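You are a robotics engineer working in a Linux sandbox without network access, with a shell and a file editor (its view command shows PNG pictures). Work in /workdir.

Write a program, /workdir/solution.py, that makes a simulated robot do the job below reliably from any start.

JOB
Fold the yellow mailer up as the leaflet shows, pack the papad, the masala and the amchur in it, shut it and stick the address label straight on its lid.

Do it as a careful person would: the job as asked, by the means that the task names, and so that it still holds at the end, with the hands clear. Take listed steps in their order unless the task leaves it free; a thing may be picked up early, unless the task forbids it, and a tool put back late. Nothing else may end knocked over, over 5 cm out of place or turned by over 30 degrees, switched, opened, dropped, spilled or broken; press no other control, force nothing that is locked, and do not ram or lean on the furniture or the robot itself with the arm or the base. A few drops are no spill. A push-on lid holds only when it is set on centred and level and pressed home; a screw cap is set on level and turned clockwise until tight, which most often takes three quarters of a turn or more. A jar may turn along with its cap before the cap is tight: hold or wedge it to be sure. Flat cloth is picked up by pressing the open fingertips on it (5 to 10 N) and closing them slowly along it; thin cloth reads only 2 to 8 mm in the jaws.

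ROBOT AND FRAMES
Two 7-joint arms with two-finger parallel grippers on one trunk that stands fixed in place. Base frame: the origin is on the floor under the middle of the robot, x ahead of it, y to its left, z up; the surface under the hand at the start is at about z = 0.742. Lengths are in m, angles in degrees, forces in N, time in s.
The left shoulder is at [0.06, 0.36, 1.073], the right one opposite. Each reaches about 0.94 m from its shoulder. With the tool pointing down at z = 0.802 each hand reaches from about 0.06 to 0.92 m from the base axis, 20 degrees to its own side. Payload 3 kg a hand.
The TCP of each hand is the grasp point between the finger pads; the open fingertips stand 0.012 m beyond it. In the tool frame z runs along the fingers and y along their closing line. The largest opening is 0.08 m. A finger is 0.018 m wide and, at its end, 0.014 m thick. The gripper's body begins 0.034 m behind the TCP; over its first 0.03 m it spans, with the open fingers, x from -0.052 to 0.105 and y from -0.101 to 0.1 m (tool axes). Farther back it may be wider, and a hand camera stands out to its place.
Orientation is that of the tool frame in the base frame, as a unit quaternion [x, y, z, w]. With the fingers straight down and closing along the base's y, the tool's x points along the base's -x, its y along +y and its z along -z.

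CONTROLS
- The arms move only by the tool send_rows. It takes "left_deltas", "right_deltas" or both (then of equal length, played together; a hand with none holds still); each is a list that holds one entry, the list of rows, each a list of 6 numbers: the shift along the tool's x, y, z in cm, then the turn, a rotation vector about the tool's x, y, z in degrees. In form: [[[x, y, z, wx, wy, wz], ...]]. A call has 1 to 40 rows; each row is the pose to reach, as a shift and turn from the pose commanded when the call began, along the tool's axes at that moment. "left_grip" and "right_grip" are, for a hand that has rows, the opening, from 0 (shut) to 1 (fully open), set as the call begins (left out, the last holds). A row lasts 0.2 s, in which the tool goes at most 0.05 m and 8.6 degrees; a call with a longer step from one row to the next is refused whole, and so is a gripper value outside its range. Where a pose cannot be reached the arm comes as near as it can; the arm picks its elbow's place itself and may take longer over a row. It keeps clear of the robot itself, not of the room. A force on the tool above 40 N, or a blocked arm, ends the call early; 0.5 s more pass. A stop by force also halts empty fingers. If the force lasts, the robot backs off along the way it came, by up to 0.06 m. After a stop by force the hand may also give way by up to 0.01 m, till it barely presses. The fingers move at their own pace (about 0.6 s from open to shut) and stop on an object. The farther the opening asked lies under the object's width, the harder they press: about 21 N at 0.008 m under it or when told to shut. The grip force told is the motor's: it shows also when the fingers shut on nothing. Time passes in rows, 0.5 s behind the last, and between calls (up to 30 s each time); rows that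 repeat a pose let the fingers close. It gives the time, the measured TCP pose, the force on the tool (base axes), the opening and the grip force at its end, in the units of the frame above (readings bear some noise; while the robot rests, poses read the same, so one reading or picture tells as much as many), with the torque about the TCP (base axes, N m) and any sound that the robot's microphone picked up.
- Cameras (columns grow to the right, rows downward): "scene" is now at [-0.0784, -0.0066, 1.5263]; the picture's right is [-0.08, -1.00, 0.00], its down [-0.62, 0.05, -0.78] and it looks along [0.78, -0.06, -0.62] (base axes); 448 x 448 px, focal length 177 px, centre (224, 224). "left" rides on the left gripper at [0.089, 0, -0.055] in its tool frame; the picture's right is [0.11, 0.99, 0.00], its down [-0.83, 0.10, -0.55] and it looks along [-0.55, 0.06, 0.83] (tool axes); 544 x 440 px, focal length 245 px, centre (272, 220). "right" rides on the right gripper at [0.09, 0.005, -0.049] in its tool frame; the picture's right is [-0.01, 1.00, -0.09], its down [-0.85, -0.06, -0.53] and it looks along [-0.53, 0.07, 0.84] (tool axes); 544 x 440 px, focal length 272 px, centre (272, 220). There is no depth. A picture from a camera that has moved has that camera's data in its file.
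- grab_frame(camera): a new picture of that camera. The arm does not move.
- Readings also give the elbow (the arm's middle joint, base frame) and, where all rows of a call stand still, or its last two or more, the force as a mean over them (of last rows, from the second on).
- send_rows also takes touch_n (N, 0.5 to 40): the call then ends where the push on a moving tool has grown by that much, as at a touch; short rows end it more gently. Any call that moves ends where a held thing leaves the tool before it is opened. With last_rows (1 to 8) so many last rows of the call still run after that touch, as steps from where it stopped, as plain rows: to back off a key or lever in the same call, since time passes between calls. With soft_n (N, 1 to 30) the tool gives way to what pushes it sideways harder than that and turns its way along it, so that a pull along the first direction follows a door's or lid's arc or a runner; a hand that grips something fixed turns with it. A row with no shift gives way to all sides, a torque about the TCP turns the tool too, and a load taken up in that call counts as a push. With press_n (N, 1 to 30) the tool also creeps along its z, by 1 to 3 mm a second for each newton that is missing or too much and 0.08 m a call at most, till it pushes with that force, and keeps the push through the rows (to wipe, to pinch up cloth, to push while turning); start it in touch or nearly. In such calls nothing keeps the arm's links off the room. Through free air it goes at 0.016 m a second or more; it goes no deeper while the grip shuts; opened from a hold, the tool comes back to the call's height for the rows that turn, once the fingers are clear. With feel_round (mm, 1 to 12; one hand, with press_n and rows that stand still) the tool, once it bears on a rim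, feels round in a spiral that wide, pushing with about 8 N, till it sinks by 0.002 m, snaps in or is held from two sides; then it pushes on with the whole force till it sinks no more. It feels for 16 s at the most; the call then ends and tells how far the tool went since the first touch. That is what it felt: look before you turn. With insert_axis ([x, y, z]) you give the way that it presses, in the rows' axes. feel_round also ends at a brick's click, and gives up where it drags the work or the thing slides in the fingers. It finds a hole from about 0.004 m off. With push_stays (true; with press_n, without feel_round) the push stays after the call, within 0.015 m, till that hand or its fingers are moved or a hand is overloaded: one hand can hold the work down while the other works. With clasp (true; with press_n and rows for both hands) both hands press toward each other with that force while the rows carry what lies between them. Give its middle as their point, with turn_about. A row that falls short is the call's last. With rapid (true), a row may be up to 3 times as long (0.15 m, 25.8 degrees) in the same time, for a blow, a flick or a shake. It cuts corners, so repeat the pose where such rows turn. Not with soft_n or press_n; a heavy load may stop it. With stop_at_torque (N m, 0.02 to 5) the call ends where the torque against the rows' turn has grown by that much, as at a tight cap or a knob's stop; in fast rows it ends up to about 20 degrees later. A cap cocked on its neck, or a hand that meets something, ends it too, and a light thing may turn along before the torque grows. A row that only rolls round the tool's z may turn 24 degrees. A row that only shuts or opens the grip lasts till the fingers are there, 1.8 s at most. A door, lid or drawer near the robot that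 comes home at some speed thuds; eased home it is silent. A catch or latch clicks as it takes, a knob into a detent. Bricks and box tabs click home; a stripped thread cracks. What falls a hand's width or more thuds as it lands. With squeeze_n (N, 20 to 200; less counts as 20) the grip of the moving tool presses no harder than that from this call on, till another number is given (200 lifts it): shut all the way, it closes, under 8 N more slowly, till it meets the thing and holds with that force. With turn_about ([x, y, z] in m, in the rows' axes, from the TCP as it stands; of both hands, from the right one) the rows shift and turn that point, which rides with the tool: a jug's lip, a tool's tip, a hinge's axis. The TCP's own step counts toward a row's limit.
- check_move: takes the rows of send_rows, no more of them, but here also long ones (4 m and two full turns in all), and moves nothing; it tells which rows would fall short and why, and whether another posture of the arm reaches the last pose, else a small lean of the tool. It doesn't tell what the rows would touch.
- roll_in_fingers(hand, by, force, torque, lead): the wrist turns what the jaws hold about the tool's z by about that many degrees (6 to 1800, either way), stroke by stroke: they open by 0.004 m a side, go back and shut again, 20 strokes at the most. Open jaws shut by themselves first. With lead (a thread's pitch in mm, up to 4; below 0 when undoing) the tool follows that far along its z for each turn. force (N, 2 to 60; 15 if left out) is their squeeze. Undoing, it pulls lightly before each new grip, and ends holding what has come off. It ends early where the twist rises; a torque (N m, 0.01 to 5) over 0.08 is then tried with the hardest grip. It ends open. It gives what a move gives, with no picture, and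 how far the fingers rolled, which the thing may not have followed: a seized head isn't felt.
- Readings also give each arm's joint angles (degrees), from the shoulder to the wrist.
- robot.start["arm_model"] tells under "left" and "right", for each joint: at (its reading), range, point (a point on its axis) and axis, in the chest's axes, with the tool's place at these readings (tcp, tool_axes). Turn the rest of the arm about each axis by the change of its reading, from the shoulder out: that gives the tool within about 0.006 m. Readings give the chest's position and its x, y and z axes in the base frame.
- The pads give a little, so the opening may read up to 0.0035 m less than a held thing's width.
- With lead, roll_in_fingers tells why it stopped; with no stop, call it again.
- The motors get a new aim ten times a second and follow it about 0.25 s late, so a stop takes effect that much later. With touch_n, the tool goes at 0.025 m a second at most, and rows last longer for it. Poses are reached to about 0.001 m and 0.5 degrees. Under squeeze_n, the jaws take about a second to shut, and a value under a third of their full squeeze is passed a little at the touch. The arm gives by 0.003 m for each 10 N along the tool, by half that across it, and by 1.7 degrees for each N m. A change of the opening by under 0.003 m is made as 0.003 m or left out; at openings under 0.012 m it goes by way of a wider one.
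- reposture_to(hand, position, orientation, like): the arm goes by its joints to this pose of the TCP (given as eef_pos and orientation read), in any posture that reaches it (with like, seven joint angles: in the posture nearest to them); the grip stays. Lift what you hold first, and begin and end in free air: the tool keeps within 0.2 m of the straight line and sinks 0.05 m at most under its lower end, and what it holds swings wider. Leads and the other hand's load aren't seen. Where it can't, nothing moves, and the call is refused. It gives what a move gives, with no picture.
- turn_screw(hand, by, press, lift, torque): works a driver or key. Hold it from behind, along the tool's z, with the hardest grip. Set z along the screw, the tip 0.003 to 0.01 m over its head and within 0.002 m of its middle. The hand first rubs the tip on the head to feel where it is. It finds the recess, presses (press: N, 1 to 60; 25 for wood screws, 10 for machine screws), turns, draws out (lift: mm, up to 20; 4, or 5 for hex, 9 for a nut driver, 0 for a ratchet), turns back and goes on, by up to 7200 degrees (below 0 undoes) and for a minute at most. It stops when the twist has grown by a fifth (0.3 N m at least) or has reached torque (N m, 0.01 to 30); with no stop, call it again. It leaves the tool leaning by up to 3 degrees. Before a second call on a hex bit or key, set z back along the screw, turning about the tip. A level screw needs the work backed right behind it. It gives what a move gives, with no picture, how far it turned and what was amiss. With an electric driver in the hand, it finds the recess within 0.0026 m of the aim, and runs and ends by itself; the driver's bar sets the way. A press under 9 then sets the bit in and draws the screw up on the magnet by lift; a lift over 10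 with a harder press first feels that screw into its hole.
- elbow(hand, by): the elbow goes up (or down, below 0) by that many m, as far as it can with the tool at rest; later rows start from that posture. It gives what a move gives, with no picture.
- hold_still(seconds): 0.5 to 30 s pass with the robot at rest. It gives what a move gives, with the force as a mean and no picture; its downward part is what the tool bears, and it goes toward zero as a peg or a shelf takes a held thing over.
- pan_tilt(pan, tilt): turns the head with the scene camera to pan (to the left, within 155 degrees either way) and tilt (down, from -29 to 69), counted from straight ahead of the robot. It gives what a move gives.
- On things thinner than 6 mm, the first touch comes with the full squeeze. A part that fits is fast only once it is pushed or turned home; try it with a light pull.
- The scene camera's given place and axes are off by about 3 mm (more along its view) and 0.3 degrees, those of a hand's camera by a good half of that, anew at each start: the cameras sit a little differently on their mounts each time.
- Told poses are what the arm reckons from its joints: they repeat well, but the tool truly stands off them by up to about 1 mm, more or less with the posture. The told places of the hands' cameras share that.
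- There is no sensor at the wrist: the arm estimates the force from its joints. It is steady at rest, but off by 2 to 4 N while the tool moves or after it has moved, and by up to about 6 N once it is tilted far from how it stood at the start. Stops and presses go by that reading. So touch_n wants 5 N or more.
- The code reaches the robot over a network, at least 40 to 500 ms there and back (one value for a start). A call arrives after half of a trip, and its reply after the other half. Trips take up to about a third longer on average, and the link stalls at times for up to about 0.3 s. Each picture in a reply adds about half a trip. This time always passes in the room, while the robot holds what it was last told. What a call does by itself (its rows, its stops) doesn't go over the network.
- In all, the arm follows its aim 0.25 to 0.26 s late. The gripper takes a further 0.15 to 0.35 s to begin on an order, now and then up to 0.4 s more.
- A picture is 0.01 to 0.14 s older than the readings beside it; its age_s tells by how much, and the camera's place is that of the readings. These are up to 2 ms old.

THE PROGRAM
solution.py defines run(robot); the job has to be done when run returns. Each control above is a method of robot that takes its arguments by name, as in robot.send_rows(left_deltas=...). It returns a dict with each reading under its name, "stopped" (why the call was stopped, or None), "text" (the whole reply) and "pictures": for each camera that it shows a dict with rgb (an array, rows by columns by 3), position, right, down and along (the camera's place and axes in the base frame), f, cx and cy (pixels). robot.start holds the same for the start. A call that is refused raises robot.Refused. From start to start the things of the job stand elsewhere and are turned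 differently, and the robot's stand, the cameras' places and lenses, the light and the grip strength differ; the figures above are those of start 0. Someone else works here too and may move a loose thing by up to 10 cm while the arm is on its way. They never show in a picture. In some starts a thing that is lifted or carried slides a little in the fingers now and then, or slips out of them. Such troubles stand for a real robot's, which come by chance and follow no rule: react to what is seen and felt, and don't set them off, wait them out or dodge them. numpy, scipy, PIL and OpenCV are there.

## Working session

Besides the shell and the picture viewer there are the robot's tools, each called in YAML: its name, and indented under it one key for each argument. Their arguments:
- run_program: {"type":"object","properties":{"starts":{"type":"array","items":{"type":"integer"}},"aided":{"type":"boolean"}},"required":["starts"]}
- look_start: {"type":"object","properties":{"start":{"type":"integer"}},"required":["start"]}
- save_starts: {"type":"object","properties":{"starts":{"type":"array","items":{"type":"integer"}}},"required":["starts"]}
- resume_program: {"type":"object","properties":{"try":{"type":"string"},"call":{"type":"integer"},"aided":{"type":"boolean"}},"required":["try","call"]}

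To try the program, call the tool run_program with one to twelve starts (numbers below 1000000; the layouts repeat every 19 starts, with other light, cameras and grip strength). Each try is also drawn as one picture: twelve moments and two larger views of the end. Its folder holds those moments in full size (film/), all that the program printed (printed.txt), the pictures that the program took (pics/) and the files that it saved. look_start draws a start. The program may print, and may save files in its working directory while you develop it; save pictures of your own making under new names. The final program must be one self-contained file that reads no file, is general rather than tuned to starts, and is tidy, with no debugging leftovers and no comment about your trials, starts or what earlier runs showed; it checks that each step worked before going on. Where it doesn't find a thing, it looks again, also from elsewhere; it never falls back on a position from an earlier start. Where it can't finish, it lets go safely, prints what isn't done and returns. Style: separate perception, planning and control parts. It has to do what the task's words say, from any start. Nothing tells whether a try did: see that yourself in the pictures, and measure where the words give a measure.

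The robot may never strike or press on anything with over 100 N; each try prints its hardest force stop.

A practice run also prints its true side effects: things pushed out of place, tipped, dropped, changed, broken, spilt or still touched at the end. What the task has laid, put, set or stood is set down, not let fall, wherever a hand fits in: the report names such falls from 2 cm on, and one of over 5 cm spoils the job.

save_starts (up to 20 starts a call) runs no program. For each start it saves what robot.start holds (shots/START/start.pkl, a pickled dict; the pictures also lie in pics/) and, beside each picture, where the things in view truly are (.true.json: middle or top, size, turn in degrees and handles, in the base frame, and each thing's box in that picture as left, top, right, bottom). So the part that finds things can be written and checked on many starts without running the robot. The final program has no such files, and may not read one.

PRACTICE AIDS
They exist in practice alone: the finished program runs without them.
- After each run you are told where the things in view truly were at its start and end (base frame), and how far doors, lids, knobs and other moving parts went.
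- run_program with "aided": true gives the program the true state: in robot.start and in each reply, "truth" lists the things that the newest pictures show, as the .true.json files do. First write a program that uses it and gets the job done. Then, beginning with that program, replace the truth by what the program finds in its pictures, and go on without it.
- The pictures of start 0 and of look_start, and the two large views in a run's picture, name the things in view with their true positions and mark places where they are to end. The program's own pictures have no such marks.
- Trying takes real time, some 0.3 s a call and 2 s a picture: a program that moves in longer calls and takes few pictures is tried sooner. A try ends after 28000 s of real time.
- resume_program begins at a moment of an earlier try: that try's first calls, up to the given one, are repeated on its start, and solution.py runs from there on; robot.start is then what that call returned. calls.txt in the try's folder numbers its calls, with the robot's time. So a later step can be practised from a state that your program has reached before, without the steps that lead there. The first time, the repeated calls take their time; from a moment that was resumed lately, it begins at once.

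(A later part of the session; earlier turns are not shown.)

run_program:
  starts: [153,155,156,160,162,149]
  aided: true

```text
start 153: the program ran to its end; ended at 414 s after 249 calls; force stops 1, the hardest at 43 N; side effects: none; picture: runs/107_start153/film.png
truly, at the start (base frame, m): yellow mailer middle [0.55, -0.05, 0.743], turned -104.0 degrees; papad middle [0.538, 0.202, 0.75], turned 65.0 degrees; yellow mailer inside top [0.555, -0.051, 0.744], turned -104.0 degrees; masala middle [0.59, 0.313, 0.751], turned -50.0 degrees; amchur middle [0.7, 0.273, 0.751], turned 118.0 degrees; address label middle [0.724, -0.361, 0.817], turned -104.0 degrees; yellow mailer right back ear middle [0.606, -0.176, 0.743], turned to 0.0 degrees (shut 90.0, open 0.0); yellow mailer right lid wing middle [0.692, -0.189, 0.743], turned to 0.0 degrees (shut 90.0, open 0.0); yellow mailer right inner wall middle [0.504, -0.233, 0.743], turned to -0.0 degrees (shut 90.0, open 0.0); yellow mailer right wall top middle [0.512, -0.2, 0.743], turned to -0.0 degrees (shut 90.0, open 0.0); label feeder middle [0.768, -0.372, 0.779], turned -104.0 degrees; yellow mailer right outer wall middle [0.521, -0.166, 0.743], turned to -0.0 degrees (shut 90.0, open 0.0); yellow mailer back wall middle [0.634, -0.071, 0.743], turned to -0.0 degrees (shut 90.0, open 0.0); yellow mailer lid middle [0.716, -0.092, 0.743], turned to -0.0 degrees (shut 90.0, open 0.0); yellow mailer tuck flap middle [0.794, -0.112, 0.743], turned to -0.0 degrees (shut 90.0, open 0.0); yellow mailer right front ear middle [0.442, -0.135, 0.743], turned to -0.0 degrees (shut 90.0, open 0.0)
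truly, at the end (base frame, m): yellow mailer middle [0.55, -0.05, 0.743], turned -104.0 degrees; papad middle [0.707, 0.249, 0.769], turned 131.0 degrees; yellow mailer inside top [0.555, -0.051, 0.744], turned -104.0 degrees; masala middle [0.707, 0.21, 0.769], turned -94.0 degrees; amchur middle [0.723, 0.278, 0.751], turned 82.0 degrees; address label middle [0.724, -0.361, 0.817], turned -104.0 degrees; yellow mailer left front ear middle [0.495, 0.076, 0.743], turned to 0.0 degrees (shut 90.0, open 0.0); yellow mailer right inner wall middle [0.504, -0.233, 0.743], turned to -0.0 degrees (shut 90.0, open 0.0); yellow mailer right wall top middle [0.512, -0.2, 0.743], turned to -0.0 degrees (shut 90.0, open 0.0); yellow mailer right outer wall middle [0.521, -0.166, 0.743], turned to 0.0 degrees (shut 90.0, open 0.0); yellow mailer right back ear middle [0.606, -0.176, 0.743], turned to 0.0 degrees (shut 90.0, open 0.0); yellow mailer left wall top middle [0.588, 0.1, 0.743], turned to -0.0 degrees (shut 90.0, open 0.0); yellow mailer left outer wall middle [0.58, 0.066, 0.743], turned to 0.0 degrees (shut 90.0, open 0.0); yellow mailer left inner wall middle [0.597, 0.133, 0.743], turned to -0.0 degrees (shut 90.0, open 0.0); yellow mailer right lid wing middle [0.692, -0.189, 0.743], turned to 0.0 degrees (shut 90.0, open 0.0); yellow mailer right front ear middle [0.442, -0.135, 0.743], turned to 0.0 degrees (shut 90.0, open 0.0)
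truly, parts that move: yellow mailer right back ear turns from 90 (shut) to 0 (open) degrees: 0 at the start, 0 to 0 on the way, 0 at the end; yellow mailer right lid wing turns from 90 (shut) to 0 (open) degrees: 0 at the start, 0 to 0 on the way, 0 at the end; yellow mailer right inner wall turns from 90 (shut) to 0 (open) degrees: -0 at the start, -0 to -0 on the way, -0 at the end; yellow mailer right wall top turns from 90 (shut) to 0 (open) degrees: -0 at the start, -0 to -0 on the way, -0 at the end; yellow mailer right outer wall turns from 90 (shut) to 0 (open) degrees: -0 at the start, -0 to -0 on the way, 0 at the end; yellow mailer back wall turns from 90 (shut) to 0 (open) degrees: -0 at the start, -0 to -0 on the way, -0 at the end; yellow mailer lid turns from 90 (shut) to 0 (open) degrees: -0 at the start, -0 to -0 on the way, 0 at the end; yellow mailer tuck flap turns from 90 (shut) to 0 (open) degrees: -0 at the start, -0 to -0 on the way, -0 at the end

start 155: the program ran to its end; ended at 516 s after 270 calls; force stops 3, the hardest at 90 N; side effects: none; picture: runs/107_start155/film.png
truly, at the start (base frame, m): yellow mailer middle [0.543, 0.049, 0.739], turned -89.0 degrees; papad middle [0.458, 0.416, 0.747], turned 4.0 degrees; yellow mailer inside top [0.547, 0.049, 0.74], turned -89.0 degrees; masala middle [0.639, 0.458, 0.747], turned 0.0 degrees; amchur middle [0.612, 0.359, 0.747], turned 178.0 degrees; address label middle [0.703, -0.347, 0.813], turned -51.0 degrees; yellow mailer right back ear middle [0.624, -0.058, 0.739], turned to 0.0 degrees (shut 90.0, open 0.0); yellow mailer right inner wall middle [0.546, -0.129, 0.739], turned to -0.0 degrees (shut 90.0, open 0.0); yellow mailer right lid wing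 middle [0.705, -0.046, 0.739], turned to 0.0 degrees (shut 90.0, open 0.0); yellow mailer right wall top middle [0.546, -0.098, 0.739], turned to -0.0 degrees (shut 90.0, open 0.0); yellow mailer right outer wall middle [0.545, -0.067, 0.739], turned to -0.0 degrees (shut 90.0, open 0.0); label feeder middle [0.738, -0.319, 0.775], turned -51.0 degrees; yellow mailer back wall middle [0.624, 0.05, 0.739], turned to -0.0 degrees (shut 90.0, open 0.0); yellow mailer lid middle [0.703, 0.052, 0.739], turned to -0.0 degrees (shut 90.0, open 0.0); yellow mailer right front ear middle [0.466, -0.06, 0.739], turned to -0.0 degrees (shut 90.0, open 0.0); yellow mailer left inner wall middle [0.54, 0.227, 0.739], turned to -0.0 degrees (shut 90.0, open 0.0)
truly, at the end (base frame, m): yellow mailer middle [0.543, 0.049, 0.739], turned -89.0 degrees; papad middle [0.482, 0.424, 0.747], turned -4.0 degrees; yellow mailer inside top [0.547, 0.049, 0.741], turned -89.0 degrees; masala middle [0.663, 0.468, 0.747], turned 3.0 degrees; amchur middle [0.613, 0.344, 0.747], turned 163.0 degrees; address label middle [0.703, -0.347, 0.813], turned -51.0 degrees; yellow mailer left inner wall middle [0.54, 0.227, 0.739], turned to -0.0 degrees (shut 90.0, open 0.0); yellow mailer left wall top middle [0.541, 0.197, 0.739], turned to -0.0 degrees (shut 90.0, open 0.0); yellow mailer left outer wall middle [0.541, 0.166, 0.739], turned to 0.0 degrees (shut 90.0, open 0.0); yellow mailer left front ear middle [0.462, 0.156, 0.739], turned to 0.0 degrees (shut 90.0, open 0.0); yellow mailer left back ear middle [0.621, 0.158, 0.739], turned to 0.0 degrees (shut 90.0, open 0.0); yellow mailer left lid wing middle [0.702, 0.149, 0.739], turned to 0.0 degrees (shut 90.0, open 0.0); yellow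 mailer front wall middle [0.463, 0.048, 0.739], turned to 0.0 degrees (shut 90.0, open 0.0); label feeder middle [0.738, -0.319, 0.775], turned -51.0 degrees; yellow mailer back wall middle [0.624, 0.05, 0.739], turned to -0.0 degrees (shut 90.0, open 0.0)
truly, parts that move: yellow mailer right back ear turns from 90 (shut) to 0 (open) degrees: 0 at the start, 0 to 0 on the way, 0 at the end; yellow mailer right inner wall turns from 90 (shut) to 0 (open) degrees: -0 at the start, -0 to -0 on the way, -0 at the end; yellow mailer right lid wing turns from 90 (shut) to 0 (open) degrees: 0 at the start, 0 to 0 on the way, 0 at the end; yellow mailer right wall top turns from 90 (shut) to 0 (open) degrees: -0 at the start, -0 to -0 on the way, -0 at the end; yellow mailer right outer wall turns from 90 (shut) to 0 (open) degrees: -0 at the start, -0 to -0 on the way, 0 at the end; yellow mailer back wall turns from 90 (shut) to 0 (open) degrees: -0 at the start, -0 to -0 on the way, -0 at the end; yellow mailer lid turns from 90 (shut) to 0 (open) degrees: -0 at the start, -0 to -0 on the way, 0 at the end; yellow mailer right front ear turns from 90 (shut) to 0 (open) degrees: -0 at the start, -0 to -0 on the way, 0 at the end

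start 156: the program ran to its end; ended at 442 s after 258 calls; force stops 0; side effects: none; picture: runs/107_start156/film.png
truly, at the start (base frame, m): yellow mailer middle [0.449, -0.037, 0.738], turned -79.0 degrees; papad middle [0.577, 0.329, 0.745], turned -80.0 degrees; yellow mailer inside top [0.454, -0.036, 0.739], turned -79.0 degrees; masala middle [0.659, 0.22, 0.747], turned -43.0 degrees; amchur middle [0.477, 0.308, 0.747], turned 34.0 degrees; address label middle [0.526, -0.348, 0.812], turned -70.0 degrees; yellow mailer right lid wing middle [0.639, -0.111, 0.738], turned to 0.0 degrees (shut 90.0, open 0.0); yellow mailer right back ear middle [0.555, -0.135, 0.738], turned to 0.0 degrees (shut 90.0, open 0.0); label feeder middle [0.569, -0.333, 0.774], turned -70.0 degrees; yellow mailer left inner wall middle [0.412, 0.158, 0.738], turned to -0.0 degrees (shut 90.0, open 0.0); yellow mailer left back ear middle [0.51, 0.094, 0.738], turned to 0.0 degrees (shut 90.0, open 0.0); yellow mailer right wall top middle [0.481, -0.198, 0.738], turned to -0.0 degrees (shut 90.0, open 0.0); yellow mailer left lid wing middle [0.597, 0.103, 0.738], turned to 0.0 degrees (shut 90.0, open 0.0); yellow mailer left wall top middle [0.418, 0.124, 0.738], turned to -0.0 degrees (shut 90.0, open 0.0); yellow mailer right outer wall middle [0.474, -0.163, 0.738], turned to -0.0 degrees (shut 90.0, open 0.0); yellow mailer right inner wall middle [0.487, -0.232, 0.738], turned to -0.0 degrees (shut 90.0, open 0.0)
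truly, at the end (base frame, m): 
truly, parts that move: yellow mailer right lid wing turns from 90 (shut) to 0 (open) degrees: 0 at the start, 0 to 0 on the way, 0 at the end; yellow mailer right back ear turns from 90 (shut) to 0 (open) degrees: 0 at the start, 0 to 0 on the way, 0 at the end; yellow mailer left inner wall turns from 90 (shut) to 0 (open) degrees: -0 at the start, -0 to -0 on the way, -0 at the end; yellow mailer left back ear turns from 90 (shut) to 0 (open) degrees: 0 at the start, 0 to 0 on the way, 0 at the end; yellow mailer right wall top turns from 90 (shut) to 0 (open) degrees: -0 at the start, -0 to -0 on the way, -0 at the end; yellow mailer left lid wing turns from 90 (shut) to 0 (open) degrees: 0 at the start, 0 to 0 on the way, 0 at the end; yellow mailer left wall top turns from 90 (shut) to 0 (open) degrees: -0 at the start, -0 to -0 on the way, -0 at the end; yellow mailer right outer wall turns from 90 (shut) to 0 (open) degrees: -0 at the start, -0 to -0 on the way, 0 at the end

start 160: the program ran to its end; ended at 367 s after 223 calls; force stops 1, the hardest at 40 N; side effects: none; picture: runs/107_start160/film.png
truly, at the start (base frame, m): yellow mailer middle [0.551, 0.026, 0.733], turned -74.0 degrees; papad middle [0.637, 0.236, 0.741], turned -68.0 degrees; yellow mailer inside top [0.555, 0.027, 0.735], turned -74.0 degrees; masala middle [0.648, 0.404, 0.742], turned 126.0 degrees; amchur middle [0.548, 0.358, 0.742], turned -1.0 degrees; address label middle [0.659, -0.322, 0.807], turned -44.0 degrees; label feeder middle [0.691, -0.289, 0.769], turned -44.0 degrees; yellow mailer right inner wall middle [0.599, -0.138, 0.733], turned to -0.0 degrees (shut 90.0, open 0.0); yellow mailer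 right wall top middle [0.591, -0.109, 0.733], turned to -0.0 degrees (shut 90.0, open 0.0); yellow mailer right outer wall middle [0.582, -0.08, 0.733], turned to -0.0 degrees (shut 90.0, open 0.0); yellow mailer right back ear middle [0.657, -0.049, 0.733], turned to 0.0 degrees (shut 90.0, open 0.0); yellow mailer left inner wall middle [0.502, 0.19, 0.733], turned to -0.0 degrees (shut 90.0, open 0.0); yellow mailer left back ear middle [0.599, 0.146, 0.733], turned to 0.0 degrees (shut 90.0, open 0.0); yellow mailer right front ear middle [0.503, -0.095, 0.733], turned to -0.0 degrees (shut 90.0, open 0.0); yellow mailer left wall top middle [0.511, 0.161, 0.733], turned to -0.0 degrees (shut 90.0, open 0.0); yellow mailer left lid wing middle [0.68, 0.159, 0.733], turned to 0.0 degrees (shut 90.0, open 0.0)
truly, at the end (base frame, m): yellow mailer middle [0.551, 0.026, 0.733], turned -74.0 degrees; papad middle [0.636, 0.234, 0.741], turned -68.0 degrees; yellow mailer inside top [0.555, 0.027, 0.735], turned -74.0 degrees; masala middle [0.643, 0.414, 0.742], turned 125.0 degrees; amchur middle [0.544, 0.357, 0.742], turned 1.0 degrees; address label middle [0.659, -0.322, 0.807], turned -44.0 degrees; yellow mailer left lid wing middle [0.68, 0.159, 0.733], turned to 0.0 degrees (shut 90.0, open 0.0); yellow mailer left back ear middle [0.599, 0.146, 0.733], turned to 0.0 degrees (shut 90.0, open 0.0); yellow mailer left inner wall middle [0.502, 0.19, 0.733], turned to -0.0 degrees (shut 90.0, open 0.0); yellow mailer left wall top middle [0.511, 0.161, 0.733], turned to -0.0 degrees (shut 90.0, open 0.0); yellow mailer left outer wall middle [0.52, 0.131, 0.733], turned to 0.0 degrees (shut 90.0, open 0.0); yellow mailer lid middle [0.706, 0.071, 0.733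], turned to 0.0 degrees (shut 90.0, open 0.0); yellow mailer back wall middle [0.629, 0.049, 0.733], turned to -0.0 degrees (shut 90.0, open 0.0); yellow mailer tuck flap middle [0.779, 0.093, 0.733], turned to 0.0 degrees (shut 90.0, open 0.0); yellow mailer left front ear middle [0.445, 0.101, 0.733], turned to 0.0 degrees (shut 90.0, open 0.0); mailer leaflet middle [0.927, 0.16, 0.864], turned -83.0 degrees
truly, parts that move: yellow mailer right inner wall turns from 90 (shut) to 0 (open) degrees: -0 at the start, -0 to -0 on the way, -0 at the end; yellow mailer right wall top turns from 90 (shut) to 0 (open) degrees: -0 at the start, -0 to -0 on the way, -0 at the end; yellow mailer right outer wall turns from 90 (shut) to 0 (open) degrees: -0 at the start, -0 to -0 on the way, 0 at the end; yellow mailer right back ear turns from 90 (shut) to 0 (open) degrees: 0 at the start, 0 to 0 on the way, 0 at the end; yellow mailer left inner wall turns from 90 (shut) to 0 (open) degrees: -0 at the start, -0 to -0 on the way, -0 at the end; yellow mailer left back ear turns from 90 (shut) to 0 (open) degrees: 0 at the start, 0 to 0 on the way, 0 at the end; yellow mailer right front ear turns from 90 (shut) to 0 (open) degrees: -0 at the start, -0 to -0 on the way, 0 at the end; yellow mailer left wall top turns from 90 (shut) to 0 (open) degrees: -0 at the start, -0 to -0 on the way, -0 at the end

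start 162: the program ran to its end; ended at 372 s after 224 calls; force stops 0; side effects: none; picture: runs/107_start162/film.png
truly, at the start (base frame, m): yellow mailer middle [0.453, -0.186, 0.732], turned -55.0 degrees; papad middle [0.606, 0.092, 0.739], turned 74.0 degrees; yellow mailer inside top [0.457, -0.184, 0.734], turned -55.0 degrees; masala middle [0.515, 0.133, 0.741], turned -119.0 degrees; amchur middle [0.669, 0.17, 0.741], turned 61.0 degrees; address label middle [0.511, -0.513, 0.806], turned -91.0 degrees; yellow mailer left lid wing middle [0.536, -0.011, 0.732], turned to 0.0 degrees (shut 90.0, open 0.0); yellow mailer right outer wall middle [0.52, -0.281, 0.732], turned to -0.0 degrees (shut 90.0, open 0.0); yellow mailer right front ear middle [0.446, -0.32, 0.732], turned to -0.0 degrees (shut 90.0, open 0.0); yellow mailer right wall top middle [0.539, -0.308, 0.732], turned to -0.0 degrees (shut 90.0, open 0.0); yellow mailer tuck flap middle [0.656, -0.043, 0.732], turned to -0.0 degrees (shut 90.0, open 0.0); yellow mailer right inner wall middle [0.558, -0.335, 0.732], turned to -0.0 degrees (shut 90.0, open 0.0); yellow mailer front wall middle [0.384, -0.235, 0.732], turned to 0.0 degrees (shut 90.0, open 0.0); yellow mailer right back ear middle [0.582, -0.224, 0.732], turned to 0.0 degrees (shut 90.0, open 0.0); yellow mailer left back ear middle [0.461, -0.052, 0.732], turned to 0.0 degrees (shut 90.0, open 0.0); yellow mailer lid middle [0.591, -0.089, 0.732], turned to -0.0 degrees (shut 90.0, open 0.0)
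truly, at the end (base frame, m): yellow mailer middle [0.43, -0.242, 0.732], turned -55.0 degrees; papad middle [0.573, -0.006, 0.739], turned 75.0 degrees; yellow mailer inside top [0.434, -0.24, 0.734], turned -55.0 degrees; masala middle [0.541, 0.183, 0.741], turned -119.0 degrees; amchur middle [0.67, 0.17, 0.741], turned 61.0 degrees; address label middle [0.511, -0.513, 0.806], turned -91.0 degrees; yellow mailer left lid wing middle [0.514, -0.068, 0.732], turned to 0.0 degrees (shut 90.0, open 0.0); yellow mailer tuck flap middle [0.633, -0.101, 0.732], turned to 0.0 degrees (shut 90.0, open 0.0); yellow mailer lid middle [0.568, -0.147, 0.732], turned to -0.0 degrees (shut 90.0, open 0.0); yellow mailer left back ear middle [0.438, -0.108, 0.732], turned to 0.0 degrees (shut 90.0, open 0.0); yellow mailer back wall middle [0.5, -0.194, 0.732], turned to 0.0 degrees (shut 90.0, open 0.0); label feeder middle [0.556, -0.514, 0.768], turned -91.0 degrees; yellow mailer right lid wing middle [0.623, -0.225, 0.732], turned to 0.0 degrees (shut 90.0, open 0.0); yellow mailer right front ear middle [0.422, -0.376, 0.732], turned to 0.0 degrees (shut 90.0, open 0.0); yellow mailer left outer wall middle [0.364, -0.148, 0.732], turned to -0.0 degrees (shut 90.0, open 0.0); yellow mailer left wall top middle [0.345, -0.12, 0.732], turned to 0.0 degrees (shut 90.0, open 0.0)
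truly, parts that move: yellow mailer left lid wing turns from 90 (shut) to 0 (open) degrees: 0 at the start, 0 to 0 on the way, 0 at the end; yellow mailer right outer wall turns from 90 (shut) to 0 (open) degrees: -0 at the start, -0 to -0 on the way, 0 at the end; yellow mailer right front ear turns from 90 (shut) to 0 (open) degrees: -0 at the start, -0 to -0 on the way, 0 at the end; yellow mailer right wall top turns from 90 (shut) to 0 (open) degrees: -0 at the start, -0 to -0 on the way, 0 at the end; yellow mailer tuck flap turns from 90 (shut) to 0 (open) degrees: -0 at the start, -0 to -0 on the way, 0 at the end; yellow mailer right inner wall turns from 90 (shut) to 0 (open) degrees: -0 at the start, -0 to -0 on the way, 0 at the end; yellow mailer front wall turns from 90 (shut) to 0 (open) degrees: 0 at the start, 0 to 0 on the way, 0 at the end; yellow mailer right back ear turns from 90 (shut) to 0 (open) degrees: 0 at the start, 0 to 0 on the way, 0 at the end

start 149: the program ran to its end; ended at 395 s after 238 calls; force stops 1, the hardest at 40 N; side effects: none; picture: runs/107_start149/film.png
truly, at the start (base frame, m): yellow mailer middle [0.62, 0.015, 0.743], turned -120.0 degrees; papad middle [0.605, 0.407, 0.75], turned 152.0 degrees; yellow mailer inside top [0.624, 0.012, 0.745], turned -120.0 degrees; masala middle [0.72, 0.282, 0.751], turned 67.0 degrees; amchur middle [0.557, 0.223, 0.752], turned 109.0 degrees; address label middle [0.732, -0.323, 0.817], turned -100.0 degrees; yellow mailer right back ear middle [0.641, -0.116, 0.743], turned to 0.0 degrees (shut 90.0, open 0.0); yellow mailer right wall top middle [0.548, -0.109, 0.743], turned to -0.0 degrees (shut 90.0, open 0.0); yellow mailer right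 outer wall middle [0.564, -0.081, 0.743], turned to -0.0 degrees (shut 90.0, open 0.0); yellow mailer right inner wall middle [0.532, -0.136, 0.743], turned to -0.0 degrees (shut 90.0, open 0.0); yellow mailer right lid wing middle [0.72, -0.15, 0.743], turned to 0.0 degrees (shut 90.0, open 0.0); yellow mailer back wall middle [0.694, -0.028, 0.743], turned to -0.0 degrees (shut 90.0, open 0.0); yellow mailer right front ear middle [0.496, -0.032, 0.743], turned to -0.0 degrees (shut 90.0, open 0.0); yellow mailer lid middle [0.766, -0.07, 0.743], turned to -0.0 degrees (shut 90.0, open 0.0); yellow mailer front wall middle [0.547, 0.057, 0.743], turned to 0.0 degrees (shut 90.0, open 0.0); label feeder middle [0.777, -0.33, 0.779], turned -100.0 degrees
truly, at the end (base frame, m): yellow mailer middle [0.62, 0.015, 0.743], turned -120.0 degrees; papad middle [0.642, 0.379, 0.75], turned 152.0 degrees; yellow mailer inside top [0.624, 0.013, 0.745], turned -120.0 degrees; masala middle [0.631, 0.342, 0.763], turned 127.0 degrees; amchur middle [0.558, 0.223, 0.752], turned 109.0 degrees; address label middle [0.732, -0.323, 0.817], turned -100.0 degrees; yellow mailer right back ear middle [0.641, -0.116, 0.743], turned to 0.0 degrees (shut 90.0, open 0.0); yellow mailer left front ear middle [0.6, 0.146, 0.743], turned to 0.0 degrees (shut 90.0, open 0.0); yellow mailer right wall top middle [0.548, -0.109, 0.743], turned to -0.0 degrees (shut 90.0, open 0.0); yellow mailer right inner wall middle [0.532, -0.136, 0.743], turned to -0.0 degrees (shut 90.0, open 0.0); yellow mailer right lid wing middle [0.72, -0.15, 0.743], turned to 0.0 degrees (shut 90.0, open 0.0); yellow mailer right outer wall middle [0.564, -0.081, 0.743], turned to 0.0 degrees (shut 90.0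, open 0.0); yellow mailer front wall middle [0.547, 0.058, 0.743], turned to 0.0 degrees (shut 90.0, open 0.0); yellow mailer left outer wall middle [0.677, 0.111, 0.743], turned to 0.0 degrees (shut 90.0, open 0.0); yellow mailer left wall top middle [0.693, 0.139, 0.743], turned to -0.0 degrees (shut 90.0, open 0.0); yellow mailer left inner wall middle [0.709, 0.166, 0.743], turned to -0.0 degrees (shut 90.0, open 0.0)
truly, parts that move: yellow mailer right back ear turns from 90 (shut) to 0 (open) degrees: 0 at the start, 0 to 0 on the way, 0 at the end; yellow mailer right wall top turns from 90 (shut) to 0 (open) degrees: -0 at the start, -0 to -0 on the way, -0 at the end; yellow mailer right outer wall turns from 90 (shut) to 0 (open) degrees: -0 at the start, -0 to -0 on the way, 0 at the end; yellow mailer right inner wall turns from 90 (shut) to 0 (open) degrees: -0 at the start, -0 to -0 on the way, -0 at the end; yellow mailer right lid wing turns from 90 (shut) to 0 (open) degrees: 0 at the start, 0 to 0 on the way, 0 at the end; yellow mailer back wall turns from 90 (shut) to 0 (open) degrees: -0 at the start, -0 to -0 on the way, -0 at the end; yellow mailer right front ear turns from 90 (shut) to 0 (open) degrees: -0 at the start, -0 to -0 on the way, 0 at the end; yellow mailer lid turns from 90 (shut) to 0 (open) degrees: -0 at the start, -0 to -0 on the way, 0 at the end
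```

```bash
cd /workdir && cat src/[a-z]_*.py > solution.py; cat > tmp/sk.sh <<'EOF'
for d in runs/$1_start*; do echo "--- $d"; grep -v "^\[[0-9]*\] \(watch\|ready\)\|survey+" $d/log.txt | sed 's/While trying to //; s/the force on the tool passed its limit at/F/; s/the force on the tool changed.*/touch/; s/\(OK @ [0-9]*\).*/\1/' | grep -v "^!! [a-z]*: stopped" | cut -c1-150; done
EOF
bash tmp/sk.sh 107
```

```text
--- runs/107_start149
== stack papad on amchur 0.008 @ 25
   papad [0.569 0.223 0.77 ] yaw-155.0 tilt0 | amchur [0.557 0.223 0.752] yaw109.0 tilt0
[56] STOP ['free_carton+8', 'measure_carton+2'] in row 5 (left hand): touch
[59] STOP ['free_carton+10', 'measure_carton+2'] in row 5 (left hand): F 40 
  OK @ 82
== stack amchur on masala 0.013 @ 82
   amchur [0.703 0.275 0.771] yaw-120.0 tilt0 | masala [0.72  0.282 0.751] yaw67.0 tilt0
[118] STOP ['set_down+2', 'park+3'] in row 19 (left hand): the held thing left the tool; the commanded 
  OK @ 139
== stack masala on papad 0.026 @ 139
   masala [0.589 0.379 0.765] yaw123.0 tilt21 | papad [0.603 0.407 0.75 ] yaw151.0 tilt0
[168] STOP ['free_carton+8', 'measure_carton+2'] in row 5 (left hand): touch
!! unstack: the masala is no longer there
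!! unstack: the masala is no longer there
!! unstack: the masala is no longer there
!! unstack: the masala is no longer there
!! unstack: the masala is no longer there
FAILED unstack masala [0.631 0.342 0.763] yaw127.0 tilt19 | papad [0.642 0.379 0.75 ] yaw152.0 tilt0
--- runs/107_start153
== stack papad on amchur 0.008 @ 26
   papad [0.696 0.27  0.77 ] yaw170.0 tilt0 | amchur [0.702 0.273 0.751] yaw118.0 tilt0
  OK @ 67
== stack amchur on masala 0.013 @ 67
   amchur [0.594 0.329 0.771] yaw66.0 tilt0 | masala [0.59  0.313 0.751] yaw-50.0 tilt0
[96] STOP ['free_carton+8', 'measure_carton+2'] in row 4 (left hand): touch
[99] STOP ['free_carton+10', 'measure_carton+2'] in row 2 (left hand): F 43 
[110] STOP ['free_carton+8', 'measure_carton+2'] in row 4 (left hand): touch
[123] STOP ['take+6', 'park+2'] in row 3 (left hand): touch
!! unstack: met something beside the amchur
[136] STOP ['free_carton+8', 'measure_carton+2'] in row 4 (left hand): touch
  OK @ 156
== stack masala on papad 0.026 @ 156
   masala [0.707 0.21  0.769] yaw-94.0 tilt30 | papad [0.707 0.249 0.769] yaw131.0 tilt30
!! unstack: the masala is no longer there
!! unstack: the masala is no longer there
!! unstack: the masala is no longer there
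!! unstack: the masala is no longer there
!! unstack: the masala is no longer there
FAILED unstack masala [0.707 0.21  0.769] yaw-94.0 tilt30 | papad [0.707 0.249 0.769] yaw131.0 tilt30
--- runs/107_start155
== stack papad on amchur 0.008 @ 26
   papad [0.617 0.367 0.766] yaw27.0 tilt0 | amchur [0.612 0.359 0.747] yaw178.0 tilt0
  OK @ 67
== stack amchur on masala 0.013 @ 67
   amchur [0.629 0.445 0.767] yaw-170.0 tilt0 | masala [0.639 0.458 0.747] yaw0.0 tilt0
  OK @ 106
== stack masala on papad 0.026 @ 106
   masala [0.458 0.446 0.762] yaw54.0 tilt24 | papad [0.458 0.416 0.747] yaw4.0 tilt0
[135] STOP ['free_carton+8', 'measure_carton+2'] in row 4 (left hand): F 40 
!! unstack: the masala is no longer there
[157] STOP ['free_carton+8', 'measure_carton+2'] in row 4 (left hand): F 40 
[160] STOP ['free_carton+10', 'measure_carton+2'] in row 2 (left hand): F 90 
[178] STOP ['set_down+2', 'park+3'] in row 5 (left hand): the held thing left the tool; the commanded p
  OK @ 199
== stack papad on masala 0.034 @ 199
   papad [0.636 0.422 0.761] yaw43.0 tilt20 | masala [0.639 0.458 0.747] yaw1.0 tilt0
[228] STOP ['free_carton+8', 'measure_carton+2'] in row 4 (left hand): touch
[241] STOP ['take+6', 'park+2'] in row 3 (left hand): touch
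!! unstack: met something beside the papad
[252] STOP ['free_carton+8', 'measure_carton+2'] in row 5 (left hand): touch
  OK @ 270
--- runs/107_start156
== stack papad on amchur 0.008 @ 26
   papad [0.477 0.295 0.766] yaw-63.0 tilt0 | amchur [0.477 0.308 0.747] yaw34.0 tilt0
  OK @ 67
== stack amchur on masala 0.013 @ 67
   amchur [0.65  0.21  0.768] yaw-122.0 tilt0 | masala [0.659 0.22  0.747] yaw-43.0 tilt0
[97] STOP ['free_carton+8', 'measure_carton+2'] in row 4 (left hand): touch
!! unstack: missed the amchur
[122] STOP ['free_carton+8', 'measure_carton+2'] in row 4 (left hand): touch
!! unstack: found nothing to hold down
  OK @ 147
== stack masala on papad 0.026 @ 147
   masala [0.627 0.334 0.757] yaw-84.0 tilt90 | papad [0.577 0.32  0.745] yaw-80.0 tilt0
[178] STOP ['free_carton+8', 'measure_carton+2'] in row 4 (left hand): touch
!! unstack: the masala is not to be seen
!! unstack: the masala is not to be seen
!! unstack: the masala is not to be seen
!! unstack: the masala is not to be seen
!! unstack: the masala is not to be seen
FAILED unstack masala [0.627 0.333 0.757] yaw-85.0 tilt90 | papad [0.577 0.32  0.745] yaw-80.0 tilt0
--- runs/107_start160
== stack papad on amchur 0.008 @ 26
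   papad [0.557 0.352 0.761] yaw20.0 tilt0 | amchur [0.548 0.358 0.742] yaw0.0 tilt0
  OK @ 67
== stack amchur on masala 0.013 @ 67
   amchur [0.629 0.408 0.763] yaw-68.0 tilt0 | masala [0.648 0.404 0.742] yaw126.0 tilt0
  OK @ 106
== stack masala on papad 0.026 @ 106
   masala [0.664 0.249 0.756] yaw-157.0 tilt24 | papad [0.636 0.236 0.741] yaw-68.0 tilt0
[135] STOP ['free_carton+8', 'measure_carton+2'] in row 4 (left hand): touch
[138] STOP ['free_carton+10', 'measure_carton+2'] in row 3 (left hand): F 40 
  OK @ 159
== stack papad on masala 0.034 @ 159
   papad [0.599 0.401 0.751] yaw-68.0 tilt36 | masala [0.642 0.414 0.742] yaw126.0 tilt0
[188] STOP ['free_carton+8', 'measure_carton+2'] in row 5 (left hand): touch
!! unstack: found nothing to hold down
  OK @ 223
--- runs/107_start162
== stack papad on amchur 0.008 @ 26
!! stack: the papad is no longer there
   papad [0.664 0.167 0.76 ] yaw135.0 tilt0 | amchur [0.669 0.169 0.741] yaw61.0 tilt0
  OK @ 80
== stack amchur on masala 0.013 @ 80
   amchur [0.533 0.14  0.761] yaw67.0 tilt0 | masala [0.515 0.133 0.741] yaw-119.0 tilt0
[109] STOP ['free_carton+8', 'measure_carton+2'] in row 4 (left hand): touch
  OK @ 128
== stack masala on papad 0.026 @ 128
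   masala [0.571 0.09  0.754] yaw-41.0 tilt19 | papad [0.604 0.09  0.739] yaw74.0 tilt0
[161] STOP ['free_carton+8', 'measure_carton+2'] in row 4 (left hand): touch
  OK @ 181
== stack papad on masala 0.034 @ 181
   papad [0.582 0.152 0.751] yaw168.0 tilt15 | masala [0.541 0.183 0.741] yaw-119.0 tilt0
  OK @ 224
```

```bash
cd /workdir && ls src && wc -l src/* && grep -n "def free_carton" -A70 src/*.py | head -150
```

```text
a_geometry.py
b_fit.py
c_room.py
d_1folds.py
d_2layout.py
d_3pack.py
e_arms.py
f_job.py
g_run.py
   270 src/a_geometry.py
   295 src/b_fit.py
   211 src/c_room.py
   256 src/d_1folds.py
   253 src/d_2layout.py
   163 src/d_3pack.py
   181 src/e_arms.py
   672 src/f_job.py
    15 src/g_run.py
  2316 total
src/f_job.py:227:    def free_carton(self, name, hand):
src/f_job.py-228-        """Finds a carton, and slides it away from whatever leaves no room to grip it."""
src/f_job.py-229-        carton = self.find_carton(name, hand)
src/f_job.py-230-        plan = plan_clearing(carton, hand, self.room, self.others(name), self.tall)
src/f_job.py-231-        if plan is None:
src/f_job.py-232-            return carton
src/f_job.py-233-        pose, shift = plan
src/f_job.py-234-        self.go(hand, [raised(pose, 0.1), raised(pose, 0.07)], 0.008)
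src/f_job.py-235-        self.go(hand, raised(pose, 0.004), touch_n=9)       # after a slip it may stand higher than it seems
src/f_job.py-236-        self.bear(hand, 10, 0.01)
src/f_job.py-237-        self.go(hand, shifted(self.arms.aim[hand], shift), step=0.01)
src/f_job.py-238-        self.nudge(hand, z=0.06)
src/f_job.py-239-        self.cartons[name] = carton.but(x=carton.x + shift[0], y=carton.y + shift[1])
src/f_job.py-240-        return self.find_carton(name, hand)
src/f_job.py-241-
src/f_job.py-242-    def measure_carton(self, name, hand):
src/f_job.py-243-        """Looks at a carton from two heights above it, and in case of glare from a third."""
src/f_job.py-244-        guess, views = self.free_carton(name, hand), []
src/f_job.py-245-        for height in (0.09, 0.03, 0.13):
src/f_job.py-246-            self.go(hand, raised(grip_pose(guess, hand), height))
src/f_job.py-247-            views.append(self.arms.look(hand))
src/f_job.py-248-            carton = confirm_carton(views, (guess, on_another(guess, self.views[0])))
src/f_job.py-249-            if carton:
src/f_job.py-250-                return carton
src/f_job.py-251-        raise Failed(f'the {name} is no longer there')
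src/f_job.py-252-
src/f_job.py-253-    def take(self, name, hand):
src/f_job.py-254-        """Grips a carton across its width, and returns the hand's pose."""
src/f_job.py-255-        self.put_back()
src/f_job.py-256-        carton = self.cartons[name] = self.measure_carton(name, hand)
src/f_job.py-257-        pose = grip_pose(carton, hand)
src/f_job.py-258-        self.go(hand, raised(pose, 0.03), grip_opening(carton, self.others(name)), hold=1)
src/f_job.py-259-        if self.go(hand, pose, touch_n=12):
src/f_job.py-260-            raise Failed(f'met something beside the {name}')
src/f_job.py-261-        self.jaws(hand, 0, squeeze_n=20)
src/f_job.py-262-        if abs(self.arms.opening(hand) - carton.width) > 0.007:
src/f_job.py-263-            raise Failed(f'missed the {name}')
src/f_job.py-264-        self.arms.carrier, self.carried = hand, name
src/f_job.py-265-        self.cartons[name] = carton.but(width=self.arms.opening(hand) + 0.001)
src/f_job.py-266-        return pose
src/f_job.py-267-
src/f_job.py-268-    def let_go(self, hand, opening):
src/f_job.py-269-        self.arms.carrier = self.carried = None
src/f_job.py-270-        self.jaws(hand, opening, squeeze_n=200)
src/f_job.py-271-
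src/f_job.py-272-    def set_down(self, place):
src/f_job.py-273-        hand, name = self.arms.carrier, self.carried
src/f_job.py-274-        self.go(hand, [raised(grip_pose(place, hand), z) for z in (0.035, 0.008, 0.001)])
src/f_job.py-275-        self.let_go(hand, place.width + 0.02)
src/f_job.py-276-        self.cartons[name] = self.cartons[name].but(x=place.x, y=place.y, z=place.z, yaw=place.yaw)
src/f_job.py-277-        self.nudge(hand, z=0.13)
src/f_job.py-278-
src/f_job.py-279-    def put_back(self):
src/f_job.py-280-        """If a carton is still in the hand after a failure, sets it down where it was taken."""
src/f_job.py-281-        if self.arms.carrier and self.carried:
src/f_job.py-282-            self.set_down(self.cartons[self.carried])
src/f_job.py-283-
src/f_job.py-284-    def note_slip(self):
src/f_job.py-285-        """A carton that has slipped out of the fingers is to be looked for under them."""
src/f_job.py-286-        if self.carried and not self.arms.carrier:
src/f_job.py-287-            self.cartons[self.carried] = placed(self.cartons[self.carried], self.arms.pose(self.arms.moved[0])[[0, 1, 3]])
src/f_job.py-288-            self.carried = None
src/f_job.py-289-
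src/f_job.py-290-    def park(self, name, hand, place):
src/f_job.py-291-        self.go(OTHER[hand], aside_pose(self.box, OTHER[hand]))
src/f_job.py-292-        self.go(hand, raised(self.take(name, hand), 0.035))
src/f_job.py-293-        self.set_down(place)
src/f_job.py-294-
src/f_job.py-295-    def make_room(self):
src/f_job.py-296-        """Chooses where the mailer is to be folded, and puts aside the cartons that lie in the way."""
src/f_job.py-297-        _, self.stations, moves = plan_layout(self.box, self.room, self.cartons)
```

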